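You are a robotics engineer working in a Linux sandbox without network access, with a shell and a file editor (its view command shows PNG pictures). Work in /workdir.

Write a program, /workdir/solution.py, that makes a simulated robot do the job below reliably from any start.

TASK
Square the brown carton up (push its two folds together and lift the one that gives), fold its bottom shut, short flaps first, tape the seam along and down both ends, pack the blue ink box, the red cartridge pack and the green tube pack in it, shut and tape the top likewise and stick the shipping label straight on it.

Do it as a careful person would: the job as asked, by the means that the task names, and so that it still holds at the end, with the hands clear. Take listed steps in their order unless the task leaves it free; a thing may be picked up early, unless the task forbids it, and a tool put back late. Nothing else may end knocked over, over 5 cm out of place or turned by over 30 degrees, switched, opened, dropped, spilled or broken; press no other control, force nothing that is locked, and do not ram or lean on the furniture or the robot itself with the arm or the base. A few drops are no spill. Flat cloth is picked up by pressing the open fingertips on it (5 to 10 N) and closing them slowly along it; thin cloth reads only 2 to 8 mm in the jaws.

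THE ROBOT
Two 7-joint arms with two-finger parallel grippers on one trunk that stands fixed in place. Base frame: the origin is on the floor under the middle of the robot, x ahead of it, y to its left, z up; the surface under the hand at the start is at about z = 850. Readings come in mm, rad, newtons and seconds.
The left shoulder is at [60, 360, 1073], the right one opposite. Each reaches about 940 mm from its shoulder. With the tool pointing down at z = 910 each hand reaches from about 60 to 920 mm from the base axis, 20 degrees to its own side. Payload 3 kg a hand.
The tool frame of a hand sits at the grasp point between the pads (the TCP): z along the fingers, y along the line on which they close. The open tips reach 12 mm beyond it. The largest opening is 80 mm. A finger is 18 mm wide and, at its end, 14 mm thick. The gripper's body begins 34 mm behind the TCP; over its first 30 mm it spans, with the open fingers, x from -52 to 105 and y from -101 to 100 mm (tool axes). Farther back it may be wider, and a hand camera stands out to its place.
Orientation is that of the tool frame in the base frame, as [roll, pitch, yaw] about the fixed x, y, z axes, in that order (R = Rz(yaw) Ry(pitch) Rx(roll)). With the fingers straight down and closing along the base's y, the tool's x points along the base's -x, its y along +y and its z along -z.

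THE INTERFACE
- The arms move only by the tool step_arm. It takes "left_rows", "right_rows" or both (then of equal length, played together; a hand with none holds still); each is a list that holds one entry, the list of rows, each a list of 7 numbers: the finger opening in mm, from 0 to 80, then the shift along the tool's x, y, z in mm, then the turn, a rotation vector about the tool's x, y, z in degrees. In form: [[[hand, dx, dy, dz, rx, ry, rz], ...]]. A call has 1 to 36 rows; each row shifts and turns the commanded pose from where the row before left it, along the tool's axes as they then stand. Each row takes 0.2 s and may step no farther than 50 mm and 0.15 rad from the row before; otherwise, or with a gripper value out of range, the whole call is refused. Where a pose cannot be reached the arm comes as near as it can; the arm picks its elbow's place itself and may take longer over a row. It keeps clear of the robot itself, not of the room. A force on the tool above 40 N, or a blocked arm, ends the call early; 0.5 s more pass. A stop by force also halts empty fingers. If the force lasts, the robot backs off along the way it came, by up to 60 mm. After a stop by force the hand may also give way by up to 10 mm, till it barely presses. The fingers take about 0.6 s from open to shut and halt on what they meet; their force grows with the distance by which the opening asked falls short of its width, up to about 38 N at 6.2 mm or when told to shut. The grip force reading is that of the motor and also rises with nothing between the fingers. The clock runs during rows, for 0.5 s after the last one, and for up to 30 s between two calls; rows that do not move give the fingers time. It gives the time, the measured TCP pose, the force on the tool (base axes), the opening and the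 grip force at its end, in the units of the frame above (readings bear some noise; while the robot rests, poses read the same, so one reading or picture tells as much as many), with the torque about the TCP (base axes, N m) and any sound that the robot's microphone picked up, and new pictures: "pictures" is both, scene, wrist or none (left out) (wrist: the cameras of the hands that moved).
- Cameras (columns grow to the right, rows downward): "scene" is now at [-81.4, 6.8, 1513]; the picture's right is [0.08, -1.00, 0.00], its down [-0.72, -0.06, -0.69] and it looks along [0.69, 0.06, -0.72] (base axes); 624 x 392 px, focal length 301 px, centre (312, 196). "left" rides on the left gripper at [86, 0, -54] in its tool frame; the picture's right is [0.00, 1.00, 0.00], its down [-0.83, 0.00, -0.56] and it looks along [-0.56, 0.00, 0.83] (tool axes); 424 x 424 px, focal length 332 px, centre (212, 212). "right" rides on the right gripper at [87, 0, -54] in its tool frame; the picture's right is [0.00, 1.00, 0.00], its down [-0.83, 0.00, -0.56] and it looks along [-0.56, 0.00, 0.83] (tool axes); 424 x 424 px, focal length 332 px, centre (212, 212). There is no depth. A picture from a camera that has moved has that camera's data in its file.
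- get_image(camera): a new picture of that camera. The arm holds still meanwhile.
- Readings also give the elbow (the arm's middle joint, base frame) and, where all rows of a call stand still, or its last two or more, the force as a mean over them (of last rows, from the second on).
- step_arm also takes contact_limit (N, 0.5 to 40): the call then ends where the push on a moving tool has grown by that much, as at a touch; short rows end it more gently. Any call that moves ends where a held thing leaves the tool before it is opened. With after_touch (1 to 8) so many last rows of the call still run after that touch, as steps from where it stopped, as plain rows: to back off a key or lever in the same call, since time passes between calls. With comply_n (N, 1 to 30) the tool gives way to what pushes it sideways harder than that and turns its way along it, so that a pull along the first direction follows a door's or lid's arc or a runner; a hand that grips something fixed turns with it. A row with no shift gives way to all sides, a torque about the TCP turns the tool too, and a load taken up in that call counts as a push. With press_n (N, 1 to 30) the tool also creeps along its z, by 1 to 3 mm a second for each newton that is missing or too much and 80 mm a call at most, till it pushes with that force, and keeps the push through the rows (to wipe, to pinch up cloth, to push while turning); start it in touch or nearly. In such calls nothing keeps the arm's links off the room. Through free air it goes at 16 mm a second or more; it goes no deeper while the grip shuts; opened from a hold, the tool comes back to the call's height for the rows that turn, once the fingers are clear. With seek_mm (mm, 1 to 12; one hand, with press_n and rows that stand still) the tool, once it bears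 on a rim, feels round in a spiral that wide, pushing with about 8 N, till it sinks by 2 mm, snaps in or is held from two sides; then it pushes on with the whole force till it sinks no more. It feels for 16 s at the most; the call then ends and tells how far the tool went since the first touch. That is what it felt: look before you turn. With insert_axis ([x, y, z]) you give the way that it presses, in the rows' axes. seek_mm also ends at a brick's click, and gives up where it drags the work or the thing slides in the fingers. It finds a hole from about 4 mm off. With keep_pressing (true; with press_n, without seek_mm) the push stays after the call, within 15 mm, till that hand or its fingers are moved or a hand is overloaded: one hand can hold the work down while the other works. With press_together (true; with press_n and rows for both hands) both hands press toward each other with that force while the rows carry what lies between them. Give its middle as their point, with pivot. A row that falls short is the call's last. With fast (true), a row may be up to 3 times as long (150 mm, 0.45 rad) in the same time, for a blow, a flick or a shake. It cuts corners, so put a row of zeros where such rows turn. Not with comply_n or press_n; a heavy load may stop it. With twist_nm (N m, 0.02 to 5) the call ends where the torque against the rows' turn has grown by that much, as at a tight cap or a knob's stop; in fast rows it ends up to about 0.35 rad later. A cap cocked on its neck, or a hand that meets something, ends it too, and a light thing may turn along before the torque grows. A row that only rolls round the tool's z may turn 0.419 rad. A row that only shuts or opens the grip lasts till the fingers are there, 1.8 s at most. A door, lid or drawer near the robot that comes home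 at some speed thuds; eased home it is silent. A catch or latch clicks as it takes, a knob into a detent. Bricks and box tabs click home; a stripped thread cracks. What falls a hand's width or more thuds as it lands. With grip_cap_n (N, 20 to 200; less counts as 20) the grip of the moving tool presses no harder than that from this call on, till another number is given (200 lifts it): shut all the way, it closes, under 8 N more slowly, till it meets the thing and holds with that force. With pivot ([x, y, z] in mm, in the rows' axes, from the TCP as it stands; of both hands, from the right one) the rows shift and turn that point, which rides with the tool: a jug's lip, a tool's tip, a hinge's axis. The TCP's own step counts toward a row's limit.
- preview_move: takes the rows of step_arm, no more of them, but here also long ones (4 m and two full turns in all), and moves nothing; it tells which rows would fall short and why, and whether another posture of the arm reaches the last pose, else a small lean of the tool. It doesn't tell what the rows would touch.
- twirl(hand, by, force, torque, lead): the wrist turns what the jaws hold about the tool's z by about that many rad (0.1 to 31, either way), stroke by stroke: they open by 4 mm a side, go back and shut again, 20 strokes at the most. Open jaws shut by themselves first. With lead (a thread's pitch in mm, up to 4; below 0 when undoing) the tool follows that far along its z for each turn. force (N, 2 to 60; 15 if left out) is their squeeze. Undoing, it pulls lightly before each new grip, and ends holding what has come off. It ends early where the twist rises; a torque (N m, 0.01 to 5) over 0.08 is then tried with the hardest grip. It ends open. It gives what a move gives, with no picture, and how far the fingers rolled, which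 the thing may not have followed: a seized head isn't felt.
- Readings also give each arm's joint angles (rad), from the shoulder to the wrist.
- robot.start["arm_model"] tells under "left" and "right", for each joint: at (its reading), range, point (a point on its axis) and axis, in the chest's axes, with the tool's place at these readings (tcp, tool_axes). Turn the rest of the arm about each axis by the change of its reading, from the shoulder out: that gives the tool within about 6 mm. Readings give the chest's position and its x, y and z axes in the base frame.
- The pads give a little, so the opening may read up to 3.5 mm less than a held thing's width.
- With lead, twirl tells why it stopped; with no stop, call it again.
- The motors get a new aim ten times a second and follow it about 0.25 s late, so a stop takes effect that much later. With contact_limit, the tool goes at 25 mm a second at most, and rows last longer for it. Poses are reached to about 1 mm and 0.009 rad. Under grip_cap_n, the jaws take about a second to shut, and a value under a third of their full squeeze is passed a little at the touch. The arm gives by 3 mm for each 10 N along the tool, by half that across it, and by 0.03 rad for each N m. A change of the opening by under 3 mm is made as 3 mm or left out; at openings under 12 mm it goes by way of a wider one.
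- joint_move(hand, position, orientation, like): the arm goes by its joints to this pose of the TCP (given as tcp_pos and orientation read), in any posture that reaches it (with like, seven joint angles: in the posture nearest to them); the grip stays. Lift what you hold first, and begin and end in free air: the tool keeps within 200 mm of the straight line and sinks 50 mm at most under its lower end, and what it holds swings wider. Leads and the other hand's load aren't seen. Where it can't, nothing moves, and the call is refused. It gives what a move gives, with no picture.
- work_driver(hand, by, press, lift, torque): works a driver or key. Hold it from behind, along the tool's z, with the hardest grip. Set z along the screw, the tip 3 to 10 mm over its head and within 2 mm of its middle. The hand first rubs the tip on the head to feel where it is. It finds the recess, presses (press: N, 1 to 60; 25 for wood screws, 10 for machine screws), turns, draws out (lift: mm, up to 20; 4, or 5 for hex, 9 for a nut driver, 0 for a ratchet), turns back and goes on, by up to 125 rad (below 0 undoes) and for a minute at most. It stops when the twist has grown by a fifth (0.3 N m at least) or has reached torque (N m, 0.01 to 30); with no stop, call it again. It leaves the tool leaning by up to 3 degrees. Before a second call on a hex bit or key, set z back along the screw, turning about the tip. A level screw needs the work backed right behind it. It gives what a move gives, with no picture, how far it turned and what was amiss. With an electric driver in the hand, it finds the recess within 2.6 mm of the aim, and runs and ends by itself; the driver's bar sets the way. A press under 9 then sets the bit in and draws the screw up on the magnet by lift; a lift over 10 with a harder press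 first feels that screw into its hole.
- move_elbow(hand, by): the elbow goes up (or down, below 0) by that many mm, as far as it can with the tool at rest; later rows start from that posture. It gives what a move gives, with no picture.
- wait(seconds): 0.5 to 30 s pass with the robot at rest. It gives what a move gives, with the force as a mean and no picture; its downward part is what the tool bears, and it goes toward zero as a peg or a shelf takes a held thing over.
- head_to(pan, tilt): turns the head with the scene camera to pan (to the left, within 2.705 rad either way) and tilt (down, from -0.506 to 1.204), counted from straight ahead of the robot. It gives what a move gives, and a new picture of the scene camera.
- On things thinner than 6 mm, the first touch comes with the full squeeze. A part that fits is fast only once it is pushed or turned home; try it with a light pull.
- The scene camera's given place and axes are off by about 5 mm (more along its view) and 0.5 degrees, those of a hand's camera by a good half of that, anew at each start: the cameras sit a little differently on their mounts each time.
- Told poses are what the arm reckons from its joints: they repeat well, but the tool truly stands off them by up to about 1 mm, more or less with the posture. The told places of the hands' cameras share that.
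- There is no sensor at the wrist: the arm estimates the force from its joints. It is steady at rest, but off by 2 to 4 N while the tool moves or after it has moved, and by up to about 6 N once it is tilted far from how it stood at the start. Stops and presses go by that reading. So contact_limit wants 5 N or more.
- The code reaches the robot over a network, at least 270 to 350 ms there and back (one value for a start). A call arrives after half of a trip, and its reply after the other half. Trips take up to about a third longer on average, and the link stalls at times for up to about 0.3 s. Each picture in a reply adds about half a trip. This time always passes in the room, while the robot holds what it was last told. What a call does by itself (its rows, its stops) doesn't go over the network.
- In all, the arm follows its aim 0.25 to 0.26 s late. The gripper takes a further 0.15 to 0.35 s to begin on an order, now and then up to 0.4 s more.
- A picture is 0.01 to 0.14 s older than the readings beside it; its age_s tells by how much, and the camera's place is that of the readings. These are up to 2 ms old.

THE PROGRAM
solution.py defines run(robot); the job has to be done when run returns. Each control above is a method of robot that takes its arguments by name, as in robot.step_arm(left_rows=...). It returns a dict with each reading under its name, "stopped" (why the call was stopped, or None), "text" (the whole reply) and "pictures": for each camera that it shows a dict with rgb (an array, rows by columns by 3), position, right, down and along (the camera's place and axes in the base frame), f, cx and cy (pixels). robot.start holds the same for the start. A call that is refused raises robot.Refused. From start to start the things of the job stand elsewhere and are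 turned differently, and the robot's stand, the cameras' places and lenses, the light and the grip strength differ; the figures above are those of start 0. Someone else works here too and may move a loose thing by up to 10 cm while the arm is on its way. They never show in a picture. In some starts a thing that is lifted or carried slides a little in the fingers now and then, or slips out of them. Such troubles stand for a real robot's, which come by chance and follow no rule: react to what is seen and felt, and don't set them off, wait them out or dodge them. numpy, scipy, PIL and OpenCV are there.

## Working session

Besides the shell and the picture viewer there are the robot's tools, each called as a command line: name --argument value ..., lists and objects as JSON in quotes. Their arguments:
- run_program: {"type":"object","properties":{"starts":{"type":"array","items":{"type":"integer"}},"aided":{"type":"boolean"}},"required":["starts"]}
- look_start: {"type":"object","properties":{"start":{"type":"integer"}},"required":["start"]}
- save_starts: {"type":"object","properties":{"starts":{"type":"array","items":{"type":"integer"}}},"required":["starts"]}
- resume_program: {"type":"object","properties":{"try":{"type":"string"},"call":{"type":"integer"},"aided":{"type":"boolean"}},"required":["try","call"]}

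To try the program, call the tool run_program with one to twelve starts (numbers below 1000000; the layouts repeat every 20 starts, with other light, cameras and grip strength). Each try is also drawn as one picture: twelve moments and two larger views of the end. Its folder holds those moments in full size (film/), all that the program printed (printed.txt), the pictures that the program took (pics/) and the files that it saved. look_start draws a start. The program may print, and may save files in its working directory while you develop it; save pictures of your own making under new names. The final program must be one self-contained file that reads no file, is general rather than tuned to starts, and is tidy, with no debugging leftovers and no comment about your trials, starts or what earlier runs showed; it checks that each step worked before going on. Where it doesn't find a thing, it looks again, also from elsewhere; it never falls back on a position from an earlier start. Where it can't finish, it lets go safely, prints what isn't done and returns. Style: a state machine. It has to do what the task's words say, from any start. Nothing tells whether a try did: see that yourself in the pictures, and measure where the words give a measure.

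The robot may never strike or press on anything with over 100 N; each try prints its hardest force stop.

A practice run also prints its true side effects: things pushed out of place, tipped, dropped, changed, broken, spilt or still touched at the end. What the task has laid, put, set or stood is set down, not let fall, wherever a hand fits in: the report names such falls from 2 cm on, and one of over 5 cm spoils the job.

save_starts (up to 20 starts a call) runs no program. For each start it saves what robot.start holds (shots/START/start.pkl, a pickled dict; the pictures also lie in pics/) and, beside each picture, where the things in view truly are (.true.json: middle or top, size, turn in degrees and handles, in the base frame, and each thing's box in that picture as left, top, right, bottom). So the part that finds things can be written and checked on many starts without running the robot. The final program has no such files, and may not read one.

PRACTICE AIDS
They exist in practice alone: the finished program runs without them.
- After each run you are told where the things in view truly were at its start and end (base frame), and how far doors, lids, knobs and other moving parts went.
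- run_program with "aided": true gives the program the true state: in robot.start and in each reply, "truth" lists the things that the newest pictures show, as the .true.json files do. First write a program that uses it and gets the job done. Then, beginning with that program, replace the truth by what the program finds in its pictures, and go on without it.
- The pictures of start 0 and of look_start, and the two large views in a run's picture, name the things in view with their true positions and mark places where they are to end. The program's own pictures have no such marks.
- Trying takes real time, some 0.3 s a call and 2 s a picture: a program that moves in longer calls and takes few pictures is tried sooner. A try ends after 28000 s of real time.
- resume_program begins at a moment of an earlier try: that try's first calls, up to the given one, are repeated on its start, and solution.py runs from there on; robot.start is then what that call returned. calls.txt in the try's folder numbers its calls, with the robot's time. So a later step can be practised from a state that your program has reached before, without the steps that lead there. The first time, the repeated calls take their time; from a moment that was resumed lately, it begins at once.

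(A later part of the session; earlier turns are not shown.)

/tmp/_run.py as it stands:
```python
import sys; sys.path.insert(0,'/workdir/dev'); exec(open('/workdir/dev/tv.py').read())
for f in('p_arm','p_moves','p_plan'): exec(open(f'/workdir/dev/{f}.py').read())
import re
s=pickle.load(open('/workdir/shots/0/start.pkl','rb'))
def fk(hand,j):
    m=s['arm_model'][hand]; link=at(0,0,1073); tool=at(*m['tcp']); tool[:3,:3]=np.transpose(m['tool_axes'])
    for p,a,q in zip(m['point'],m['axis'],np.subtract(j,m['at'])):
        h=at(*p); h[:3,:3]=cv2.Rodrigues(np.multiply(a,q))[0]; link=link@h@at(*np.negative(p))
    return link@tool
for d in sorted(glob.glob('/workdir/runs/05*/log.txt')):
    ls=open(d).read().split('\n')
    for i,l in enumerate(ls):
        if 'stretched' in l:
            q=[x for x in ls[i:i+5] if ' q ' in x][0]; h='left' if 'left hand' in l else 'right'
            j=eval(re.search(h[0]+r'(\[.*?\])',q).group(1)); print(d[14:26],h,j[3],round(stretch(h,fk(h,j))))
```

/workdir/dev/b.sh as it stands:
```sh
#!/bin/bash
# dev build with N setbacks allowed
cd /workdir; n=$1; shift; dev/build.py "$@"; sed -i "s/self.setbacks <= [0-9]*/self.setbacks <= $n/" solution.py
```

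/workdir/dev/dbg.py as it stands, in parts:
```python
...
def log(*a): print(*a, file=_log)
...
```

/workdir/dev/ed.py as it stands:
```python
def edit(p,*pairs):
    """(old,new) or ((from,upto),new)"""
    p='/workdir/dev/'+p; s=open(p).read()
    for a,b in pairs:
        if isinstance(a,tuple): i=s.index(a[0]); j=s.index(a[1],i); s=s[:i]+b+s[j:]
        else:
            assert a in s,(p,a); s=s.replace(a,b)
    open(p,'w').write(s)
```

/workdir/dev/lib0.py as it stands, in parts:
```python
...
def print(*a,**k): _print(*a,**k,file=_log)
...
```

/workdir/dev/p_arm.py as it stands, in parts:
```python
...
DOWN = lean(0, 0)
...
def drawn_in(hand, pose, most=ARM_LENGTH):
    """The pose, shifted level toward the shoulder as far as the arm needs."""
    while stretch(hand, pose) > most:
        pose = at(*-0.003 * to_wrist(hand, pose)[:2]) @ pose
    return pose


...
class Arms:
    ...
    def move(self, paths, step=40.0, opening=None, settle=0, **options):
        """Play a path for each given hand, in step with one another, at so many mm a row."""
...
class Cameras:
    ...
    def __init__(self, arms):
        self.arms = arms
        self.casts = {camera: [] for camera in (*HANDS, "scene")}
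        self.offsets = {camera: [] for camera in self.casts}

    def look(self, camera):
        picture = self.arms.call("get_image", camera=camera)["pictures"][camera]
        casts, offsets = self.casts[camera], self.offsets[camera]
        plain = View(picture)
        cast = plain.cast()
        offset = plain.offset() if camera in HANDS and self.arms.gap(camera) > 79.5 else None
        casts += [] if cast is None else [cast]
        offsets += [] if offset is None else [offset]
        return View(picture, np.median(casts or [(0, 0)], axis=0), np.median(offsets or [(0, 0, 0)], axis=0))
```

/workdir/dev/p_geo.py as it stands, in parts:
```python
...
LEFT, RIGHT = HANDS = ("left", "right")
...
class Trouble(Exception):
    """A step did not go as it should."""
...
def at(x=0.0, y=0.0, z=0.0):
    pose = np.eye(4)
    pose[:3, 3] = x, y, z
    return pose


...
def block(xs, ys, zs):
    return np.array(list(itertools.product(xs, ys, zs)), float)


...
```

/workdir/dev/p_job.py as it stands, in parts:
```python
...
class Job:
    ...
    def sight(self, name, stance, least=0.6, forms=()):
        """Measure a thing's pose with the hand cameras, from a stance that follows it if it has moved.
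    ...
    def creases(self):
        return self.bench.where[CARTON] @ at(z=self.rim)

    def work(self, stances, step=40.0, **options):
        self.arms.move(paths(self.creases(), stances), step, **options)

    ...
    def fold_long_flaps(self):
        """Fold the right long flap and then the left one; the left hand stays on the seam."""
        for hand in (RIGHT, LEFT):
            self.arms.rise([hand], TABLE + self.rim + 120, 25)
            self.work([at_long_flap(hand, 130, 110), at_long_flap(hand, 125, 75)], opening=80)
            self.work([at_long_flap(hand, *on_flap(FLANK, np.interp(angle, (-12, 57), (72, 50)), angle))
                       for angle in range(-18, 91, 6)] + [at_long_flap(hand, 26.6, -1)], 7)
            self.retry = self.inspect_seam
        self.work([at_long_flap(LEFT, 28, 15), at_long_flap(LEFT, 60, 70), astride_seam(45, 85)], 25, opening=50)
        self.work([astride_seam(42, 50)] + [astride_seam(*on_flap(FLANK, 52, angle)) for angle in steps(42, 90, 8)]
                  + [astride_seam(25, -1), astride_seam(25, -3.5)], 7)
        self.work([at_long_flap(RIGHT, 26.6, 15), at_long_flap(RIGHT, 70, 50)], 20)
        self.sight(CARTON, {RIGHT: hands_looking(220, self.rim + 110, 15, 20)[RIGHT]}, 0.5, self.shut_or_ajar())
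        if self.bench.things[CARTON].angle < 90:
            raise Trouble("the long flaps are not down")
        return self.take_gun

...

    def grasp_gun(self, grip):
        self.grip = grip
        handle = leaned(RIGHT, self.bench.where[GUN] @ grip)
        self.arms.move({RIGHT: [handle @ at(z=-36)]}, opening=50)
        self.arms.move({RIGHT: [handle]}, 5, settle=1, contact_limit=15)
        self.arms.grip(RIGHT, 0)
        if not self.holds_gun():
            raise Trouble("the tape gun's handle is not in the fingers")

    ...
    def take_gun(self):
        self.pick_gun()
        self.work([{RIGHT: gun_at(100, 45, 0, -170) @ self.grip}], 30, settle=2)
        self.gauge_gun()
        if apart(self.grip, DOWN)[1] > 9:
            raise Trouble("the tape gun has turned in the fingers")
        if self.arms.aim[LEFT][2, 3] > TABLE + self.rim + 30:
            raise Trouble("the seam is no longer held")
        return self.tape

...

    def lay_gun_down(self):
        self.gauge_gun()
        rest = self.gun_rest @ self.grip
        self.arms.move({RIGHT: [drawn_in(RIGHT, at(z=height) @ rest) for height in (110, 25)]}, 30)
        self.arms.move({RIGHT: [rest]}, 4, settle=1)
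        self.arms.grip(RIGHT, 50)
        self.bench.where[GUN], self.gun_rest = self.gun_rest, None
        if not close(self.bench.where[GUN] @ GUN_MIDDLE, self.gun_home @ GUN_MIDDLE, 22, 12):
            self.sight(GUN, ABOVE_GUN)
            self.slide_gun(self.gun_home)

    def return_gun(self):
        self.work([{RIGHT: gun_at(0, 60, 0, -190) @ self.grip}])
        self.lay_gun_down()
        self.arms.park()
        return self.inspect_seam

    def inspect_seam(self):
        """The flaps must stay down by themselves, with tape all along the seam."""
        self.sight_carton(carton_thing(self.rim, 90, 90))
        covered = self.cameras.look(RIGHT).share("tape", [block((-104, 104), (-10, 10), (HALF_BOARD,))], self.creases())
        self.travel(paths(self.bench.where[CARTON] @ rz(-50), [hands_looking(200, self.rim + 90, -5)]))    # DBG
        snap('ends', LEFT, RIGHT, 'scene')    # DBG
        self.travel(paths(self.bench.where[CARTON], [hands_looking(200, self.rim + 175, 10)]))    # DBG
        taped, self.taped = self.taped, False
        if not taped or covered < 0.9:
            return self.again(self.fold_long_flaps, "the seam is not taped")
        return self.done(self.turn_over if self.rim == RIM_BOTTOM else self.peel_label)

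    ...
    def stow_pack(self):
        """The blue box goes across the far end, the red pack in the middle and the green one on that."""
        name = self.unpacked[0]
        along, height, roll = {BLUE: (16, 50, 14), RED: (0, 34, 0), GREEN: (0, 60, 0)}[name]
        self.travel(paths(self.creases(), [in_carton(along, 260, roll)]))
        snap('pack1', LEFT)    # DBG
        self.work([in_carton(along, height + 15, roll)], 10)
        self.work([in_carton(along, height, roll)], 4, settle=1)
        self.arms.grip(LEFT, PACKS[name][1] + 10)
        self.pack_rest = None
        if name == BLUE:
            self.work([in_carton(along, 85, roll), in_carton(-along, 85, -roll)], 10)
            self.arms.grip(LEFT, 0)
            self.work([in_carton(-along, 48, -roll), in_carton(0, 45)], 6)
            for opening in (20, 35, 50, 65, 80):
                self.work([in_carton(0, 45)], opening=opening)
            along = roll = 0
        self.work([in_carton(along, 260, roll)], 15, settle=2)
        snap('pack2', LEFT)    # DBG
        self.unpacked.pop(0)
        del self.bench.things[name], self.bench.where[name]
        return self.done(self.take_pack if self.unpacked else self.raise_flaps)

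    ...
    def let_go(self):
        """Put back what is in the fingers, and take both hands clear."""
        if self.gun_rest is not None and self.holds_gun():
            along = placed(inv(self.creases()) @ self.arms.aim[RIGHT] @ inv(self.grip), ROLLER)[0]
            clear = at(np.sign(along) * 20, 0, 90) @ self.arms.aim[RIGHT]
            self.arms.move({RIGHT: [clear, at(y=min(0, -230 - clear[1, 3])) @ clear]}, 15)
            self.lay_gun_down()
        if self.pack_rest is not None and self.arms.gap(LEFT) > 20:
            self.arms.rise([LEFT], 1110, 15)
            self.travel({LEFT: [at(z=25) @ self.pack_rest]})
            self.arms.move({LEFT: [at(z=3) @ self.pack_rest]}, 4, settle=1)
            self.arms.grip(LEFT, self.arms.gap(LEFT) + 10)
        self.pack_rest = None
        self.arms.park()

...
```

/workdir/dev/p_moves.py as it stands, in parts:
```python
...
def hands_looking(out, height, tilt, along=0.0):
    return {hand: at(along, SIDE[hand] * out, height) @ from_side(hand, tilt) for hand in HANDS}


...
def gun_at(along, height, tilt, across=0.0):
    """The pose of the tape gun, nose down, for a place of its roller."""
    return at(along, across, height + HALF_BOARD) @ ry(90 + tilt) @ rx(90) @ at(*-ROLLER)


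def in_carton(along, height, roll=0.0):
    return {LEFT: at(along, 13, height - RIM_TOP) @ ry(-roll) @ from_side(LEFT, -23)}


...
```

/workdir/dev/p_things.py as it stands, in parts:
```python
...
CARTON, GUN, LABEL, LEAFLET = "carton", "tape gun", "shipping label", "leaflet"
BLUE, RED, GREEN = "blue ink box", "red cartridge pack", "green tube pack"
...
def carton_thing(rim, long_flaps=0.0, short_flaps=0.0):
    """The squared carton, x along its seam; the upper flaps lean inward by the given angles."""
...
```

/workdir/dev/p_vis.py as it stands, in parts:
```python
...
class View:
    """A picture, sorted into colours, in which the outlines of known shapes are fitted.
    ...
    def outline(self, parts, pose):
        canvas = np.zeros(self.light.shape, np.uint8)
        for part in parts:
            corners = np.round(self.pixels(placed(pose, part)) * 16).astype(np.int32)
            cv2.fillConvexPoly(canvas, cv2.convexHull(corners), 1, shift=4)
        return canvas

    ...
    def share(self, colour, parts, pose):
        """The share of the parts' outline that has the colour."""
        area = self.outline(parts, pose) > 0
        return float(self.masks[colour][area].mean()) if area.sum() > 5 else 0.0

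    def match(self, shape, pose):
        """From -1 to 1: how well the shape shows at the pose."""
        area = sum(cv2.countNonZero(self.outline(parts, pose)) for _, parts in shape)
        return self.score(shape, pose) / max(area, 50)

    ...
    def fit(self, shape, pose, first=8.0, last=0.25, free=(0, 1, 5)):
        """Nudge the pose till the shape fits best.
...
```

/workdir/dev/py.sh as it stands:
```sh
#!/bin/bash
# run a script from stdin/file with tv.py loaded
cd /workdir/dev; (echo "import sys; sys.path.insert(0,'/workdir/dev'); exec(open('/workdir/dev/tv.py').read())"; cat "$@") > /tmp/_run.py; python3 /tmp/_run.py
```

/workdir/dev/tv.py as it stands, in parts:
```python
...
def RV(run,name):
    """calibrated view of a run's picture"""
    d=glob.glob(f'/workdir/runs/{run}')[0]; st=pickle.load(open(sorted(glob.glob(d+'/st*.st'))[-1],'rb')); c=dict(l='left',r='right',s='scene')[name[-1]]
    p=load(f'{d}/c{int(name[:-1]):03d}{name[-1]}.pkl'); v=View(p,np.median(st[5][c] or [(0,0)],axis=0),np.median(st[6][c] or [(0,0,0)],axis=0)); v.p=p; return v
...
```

```bash
cd /workdir; ls runs/056_start56/c1[01]*.png runs/056_start40/c27*.png runs/056_start40/c28*.png runs/056_start53/c0[4-6]*.png | sed 's/.*start//' | tr '\n' ' '; cat dev/mont.py; grep -n "sight" runs/056_start40/log.txt | tail -4;  grep -n "sight" runs/056_start53/log.txt | tail -5
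```

```text
40/c274s.png 40/c279s.png 40/c281r.png 40/c283s.png 40/c287s.png 40/c289r.png 53/c042l.png 53/c043r.png 53/c058r.png 53/c059s.png 53/c065s.png 53/c067l.png 53/c068r.png 53/c069r.png 56/c101r.png 56/c102r.png 56/c104s.png 56/c109s.png 56/c111r.png 56/c115s.png 56/c117r.png #!/usr/bin/env python3
import sys
from PIL import Image, ImageDraw
a=sys.argv[1:]; cols=int(a[0]); sc=float(a[1]); fs=a[2:]
ims=[]
for f in fs:
    crop=None
    if ':' in f: f,c=f.split(':'); crop=tuple(map(int,c.split(',')))
    i=Image.open(f).convert('RGB')
    if crop: i=i.crop(crop)
    i=i.resize((int(i.width*sc),int(i.height*sc)),Image.LANCZOS); ImageDraw.Draw(i).text((3,3),f.split('/')[-1],fill=(255,255,0)); ims.append(i)
w=max(i.width for i in ims); h=max(i.height for i in ims)
o=Image.new('RGB',(w*cols,h*((len(ims)+cols-1)//cols)))
for k,i in enumerate(ims): o.paste(i,(w*(k%cols),h*(k//cols)))
o.save('/tmp/m.png'); print(o.size)
500:  #268 sight tape gun [ 758.4 -253.2   55.6] err [0.4 0.8 0.6] fit [80] 0.0 
524:  #281 sight tape gun [ 946.3  -36.9 -172.6] err [-2.7  0.1  0.4] fit [77] 0.0 
539:  #289 sight tape gun [ 945.5  -36.8 -171.8] err [-3.5  0.2  1.2] fit [76] 0.0 
554:  #297 sight tape gun [ 946.   -37.  -172.1] err [-3.   0.   0.9] fit [76] 0.0 
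71:  #43 sight carton [559.   10.3  -7.9] err [-2.   1.3 -0.2] fit [98 98] 0.0 bw=95 rw=85 lw=85 btf=1 
101:  #58 sight carton [549.8   8.6  -5.8] err [-2.7 -0.4  0.8] fit [80] 50 rbf=90 rw=89 fbf=90 bbf=90 bw=91 lbf=90 btf=1 lw=89 
117:  #68 sight carton [550.2  11.3  -6.5] err [-1.8  1.3  0.1] fit [98 98] 90 fbf=51 bbf=52 bw=90 lbf=87 rbf=87 lw=90 rw=90 ftf=1 btf=1 
143:  #83 sight carton [549.7   9.1  -6.3] err [-2.3 -0.4  0.6] fit [81] 50 rbf=90 rw=90 bbf=90 fbf=90 bw=90 lbf=90 btf=1 lw=90 
159:  #93 sight carton [549.9  11.   -6.3] err [-2.1  0.5  0.6] fit [98 97] 90 fbf=51 bbf=52 bw=90 rbf=87 lbf=87 rw=90 lw=90 ftf=1 btf=1 
```

```bash
cd /workdir/runs && python3 ../dev/mont.py 2 0.85 056_start40/c279s.png 056_start56/c109s.png 056_start56/c111r.png 056_start53/c058r.png
```

```text
(1060, 720)
```

View /tmp/m.png

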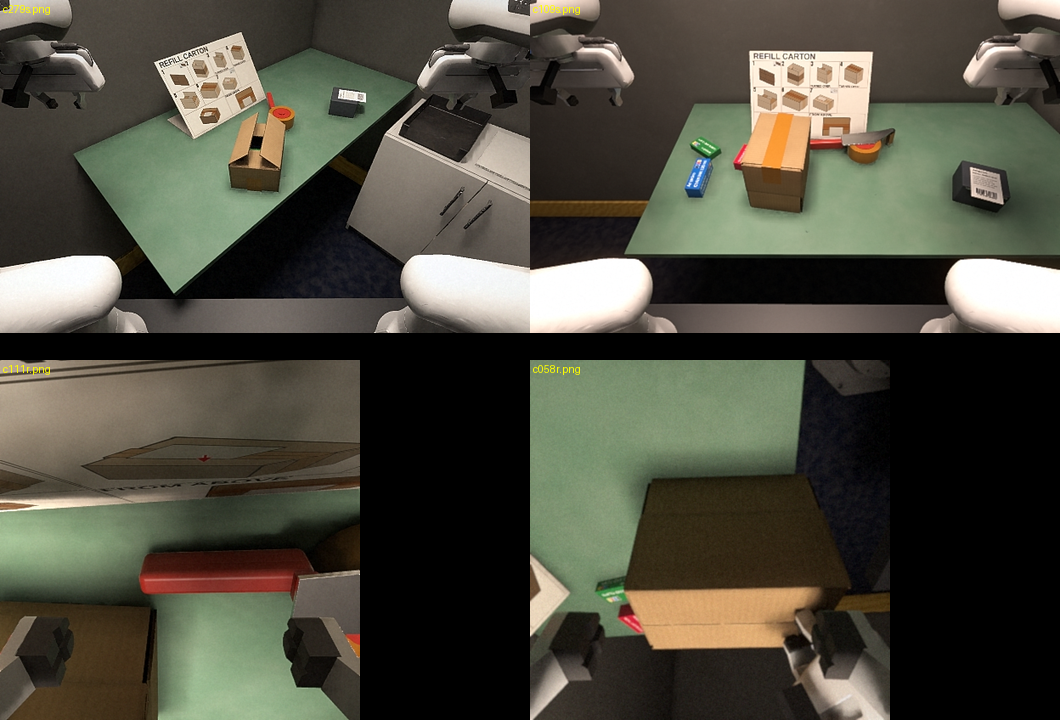

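```bash
cd /workdir && cat > /tmp/a.py <<'E'
v=RV('056_start53','58r')
for n,(y,x) in dict(wall=(380,200),wall2=(400,280),face=(200,250),top=(290,250),table=(60,150)).items():
    print(n,v.rgb[y-8:y+8,x-8:x+8].mean((0,1)),np.round(v.hue[y-8:y+8,x-8:x+8].mean((0,1))*100),v.masks['card'][y-8:y+8,x-8:x+8].mean())
import re
for d in sorted(glob.glob('/workdir/runs/05[0-6]*')):
    ls=open(d+'/log.txt').read().split('\n'); o=[]
    for i,l in enumerate(ls):
        m=re.match(r'\s+#(\d+) sight carton.*fit \[\s*(\d+)\] ',l)
        if m:
            v=RV(d.split('/')[-1],m.group(1)+'r'); rim=v.p['rim']; a,b=carton_thing(rim,90,90),carton_thing(rim,50,90)
            p=v.fit(a.shape,v.p['where'][CARTON],16); A=v.outline(a.shape[0][1],p)>0; B=(v.outline(b.shape[0][1],p)>0)&~A
            top=v.outline([block((-100,100),(-70,70),(rim,))],p)>0
            o.append(f"{v.masks['card'][B].mean():.2f}/{(v.masks['card']&(v.light>.5*np.median(v.light[top])))[B].mean():.2f}")
    print(d[14:],*o,end='; ')
E
dev/py.sh /tmp/a.py
```

```text
wall [34.7 30.4 25.8] [  8. -13.] 0.0
wall2 [36.6 32.5 27.6] [  7. -13.] 0.0
face [48.8 38.5 19.8] [ 18. -54.] 1.0
top [214.7 162.9 108. ] [ 24. -38.] 1.0
table [125.8 145.9 112.9] [-17. -24.] 0.0
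050_start40; 050_start41 0.11/0.03; 050_start45 0.11/0.04 0.04/0.04; 050_start56 0.06/0.02; 051_start45; 052_start45; 053_start40 0.05/0.03; 053_start41 0.10/0.02; 053_start42 0.07/0.01; 053_start46 0.08/0.03 0.03/0.02; 053_start48 0.09/0.01 0.09/0.02; 053_start56 0.11/0.04 0.12/0.05; 054_start41; 055_start40 0.06/0.04; 055_start41 0.10/0.02 0.00/0.00; 055_start44 0.05/0.02; 055_start49 0.09/0.03; 055_start50 0.06/0.00; 055_start56 0.10/0.03 0.08/0.03; 056_start40 0.05/0.03 0.05/0.03; 056_start44 0.05/0.03 0.08/0.02 0.07/0.02; 056_start49 0.07/0.02 0.07/0.02; 056_start50 0.06/0.00 0.07/0.02; 056_start53 0.10/0.03 0.11/0.04; 056_start56 0.12/0.04; 
```

```bash
cd /workdir && grep -E '^[A-Z_]+ #|#(17[5-9]|18[0-3]) ' runs/056_start40/log.txt | sed -n '/SPREAD/,/TAKE_PACK #1[89]/p' | cut -c1-130;  grep -E '#(20[4-9]) ' runs/056_start44/log.txt | cut -c1-130; grep -A8 -m2 '^STOW' runs/056_start50/log.txt | grep ' q l'; grep "sight carton" runs/056_start4[04]/log.txt | grep 'tf=-3' | cut -c1-90
```

```text
SPREAD_FLAPS #156 t412
TAKE_PACK #169 t438
  #175 q snap pack0 175l
  #176 m l[ 311.8  236.9 1118.3] F[ 3.1  1.8 -2.6] g43.0
  #176 q l[0.11, -0.63, 0.3, 2.48, 0.1, 1.67, -0.2]
STOW_PACK #176 t452
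  #177 m l[ 639.3  -38.1 1108.1] F[ 1.8  2.  -1.3] g43.0
  #177 q l[0.38, 0.55, 0.5, 1.3, -0.72, 1.47, -0.74]
  #178 q snap pack1 178l
  #179 m l[638.2 -38.3 913.2] F[ 0.7  1.5 -1.2] g43.0
  #179 q l[0.36, 0.72, 0.45, 1.51, -0.85, 1.16, -0.53]
  #180 T the left forearm leant on something, up to 5 N
  #180 m l[637.8 -38.1 899. ] F[ 1.3  1.4 -1.7] g43.0
  #180 q l[0.36, 0.74, 0.44, 1.52, -0.86, 1.14, -0.52]
  #181 T the left forearm leant on something, up to 6 N
  #181 m l[638.  -38.5 899. ] F[ 1.5  1.4 -0.5] g54.0
  #181 q l[0.36, 0.74, 0.44, 1.52, -0.86, 1.14, -0.51]
  #182 T the left forearm leant on something, up to 6 N
  #182 m l[606.  -32.5 933.2] F[ 3.1  0.5 -1.6] g54.0
  #182 q l[0.38, 0.88, 0.51, 1.15, -0.56, 1.66, -0.88]
  #183 m l[605.7 -33.  933.5] F[ 1.7  0.7 -1.7] g0.0
  #183 q l[0.38, 0.88, 0.51, 1.14, -0.56, 1.66, -0.88]
TAKE_PACK #191 t486
  #204 m l[ 587.     2.6 1108.8] F[-0.3  1.2 -2. ] g53.5
  #204 q l[0.38, 0.41, 0.42, 1.43, -0.49, 1.58, -0.91]
  #205 q snap pack1 205l
  #206 m l[587.1   3.2 899.3] F[-0.7 -0.5 -2.8] g53.5
  #206 q l[0.38, 0.61, 0.36, 1.67, -0.6, 1.18, -0.73]
  #207 T the left forearm leant on something, up to 7 N
  #207 m l[586.8   2.3 887.5] F[-3.9  3.3  4.3] g53.5
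  #207 q l[0.39, 0.62, 0.35, 1.68, -0.61, 1.15, -0.71]
  #208 T the left forearm leant on something, up to 8 N
  #208 m l[586.5   2.4 887.5] F[ 0.1  3.2 -1.9] g64.5
  #208 q l[0.39, 0.62, 0.35, 1.69, -0.61, 1.15, -0.71]
  #209 m l[ 586.6    2.7 1109.1] F[ 0.2  2.3 -1.8] g64.5
  #209 q l[0.39, 0.41, 0.4, 1.43, -0.49, 1.58, -0.91]
  #164 q l[0.36, 0.13, 0.55, 1.85, -0.55, 1.31, -0.65]
  #166 q l[0.41, 0.39, 0.47, 2.02, -0.79, 1.0, -0.37]
  #167 q l[0.42, 0.42, 0.46, 2.02, -0.81, 0.98, -0.35]
  #186 q l[0.36, 0.21, 0.55, 1.72, -0.41, 1.52, -0.79]
  #188 q l[0.36, 0.47, 0.53, 1.94, -0.61, 1.14, -0.57]
  #189 q l[0.37, 0.49, 0.52, 1.94, -0.63, 1.12, -0.55]
runs/056_start40/log.txt:  #165 sight carton [618.7 -49.5  -8.9] err [-0.8  0.5  0.8] fit 
runs/056_start40/log.txt:  #224 sight carton [625.9 -49.6  -9.3] err [-0.1  0.9  0.8] fit 
runs/056_start44/log.txt:  #158 sight carton [571.9  -7.3  -9. ] err [0.4 1.2 0.5] fit [98
runs/056_start44/log.txt:  #229 sight carton [582.4 -10.2  -9.1] err [0.4 1.3 1.5] fit [94
```

```bash
cd /workdir && cat > /tmp/e.py <<'E'
import sys; sys.path.insert(0,'/workdir/dev')
from ed import edit
edit('p_arm.py',('''        self.offsets = {camera: [] for camera in self.casts}
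''','''        self.offsets = {camera: [] for camera in self.casts}
        self.latest = {}
'''),('''        return View(picture, np.median(casts or [(0, 0)], axis=0), np.median(offsets or [(0, 0, 0)], axis=0))
''','''        self.latest[camera] = View(picture, np.median(casts or [(0, 0)], axis=0), np.median(offsets or [(0, 0, 0)], axis=0))
        return self.latest[camera]
'''))
edit('p_moves.py',('''def in_carton(along''','''GUN_LEVEL = {RIGHT: at(0, -200, 230) @ DOWN}    # where the gun is tipped nose down, and levelled again


def in_carton(along'''))
edit('p_job.py',
(('''        self.sight(CARTON, {RIGHT: hands_looking(220''','    def grasp_gun'),
'''        self.sight(CARTON, {RIGHT: hands_looking(220, self.rim + 110, 15, 20)[RIGHT]}, 0.5, [carton_thing(self.rim, 90, 90)])
        raised_edge = block((-20, 100), (-25,), (30, 42))
        if self.cameras.latest[RIGHT].share("card", [raised_edge], self.creases()) > 0.6:
            raise Trouble("the long flaps are not down")
        return self.take_gun

'''),
('''self.work([{RIGHT: gun_at(100, 45, 0, -170) @ self.grip}], 30, settle=2)''','''self.work([GUN_LEVEL, {RIGHT: gun_at(100, 45, 0, -170) @ self.grip}], 30, settle=2)'''),
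('''    def lay_gun_down(self):
''','''    def lay_gun_down(self):
        self.work([GUN_LEVEL], 30, settle=2)
'''),
('''        self.work([{RIGHT: gun_at(0, 60, 0, -190) @ self.grip}])
''',''),
('''            clear = at(np.sign(along) * 20, 0, 90) @ self.arms.aim[RIGHT]
            self.arms.move({RIGHT: [clear, at(y=min(0, -230 - clear[1, 3])) @ clear]}, 15)
''','''            self.arms.move({RIGHT: [drawn_in(RIGHT, at(np.sign(along) * 20, 0, 110) @ self.arms.aim[RIGHT])]}, 15)
'''),
('covered = self.cameras.look(RIGHT).share','covered = self.cameras.latest[RIGHT].share'),
('{BLUE: (16, 50, 14), RED: (0, 34, 0), GREEN: (0, 60, 0)}','{BLUE: (16, 56, 14), RED: (0, 42, 0), GREEN: (0, 66, 0)}'),
)
E
python3 /tmp/e.py; dev/b.sh 3
```

```text
1452 lines
```

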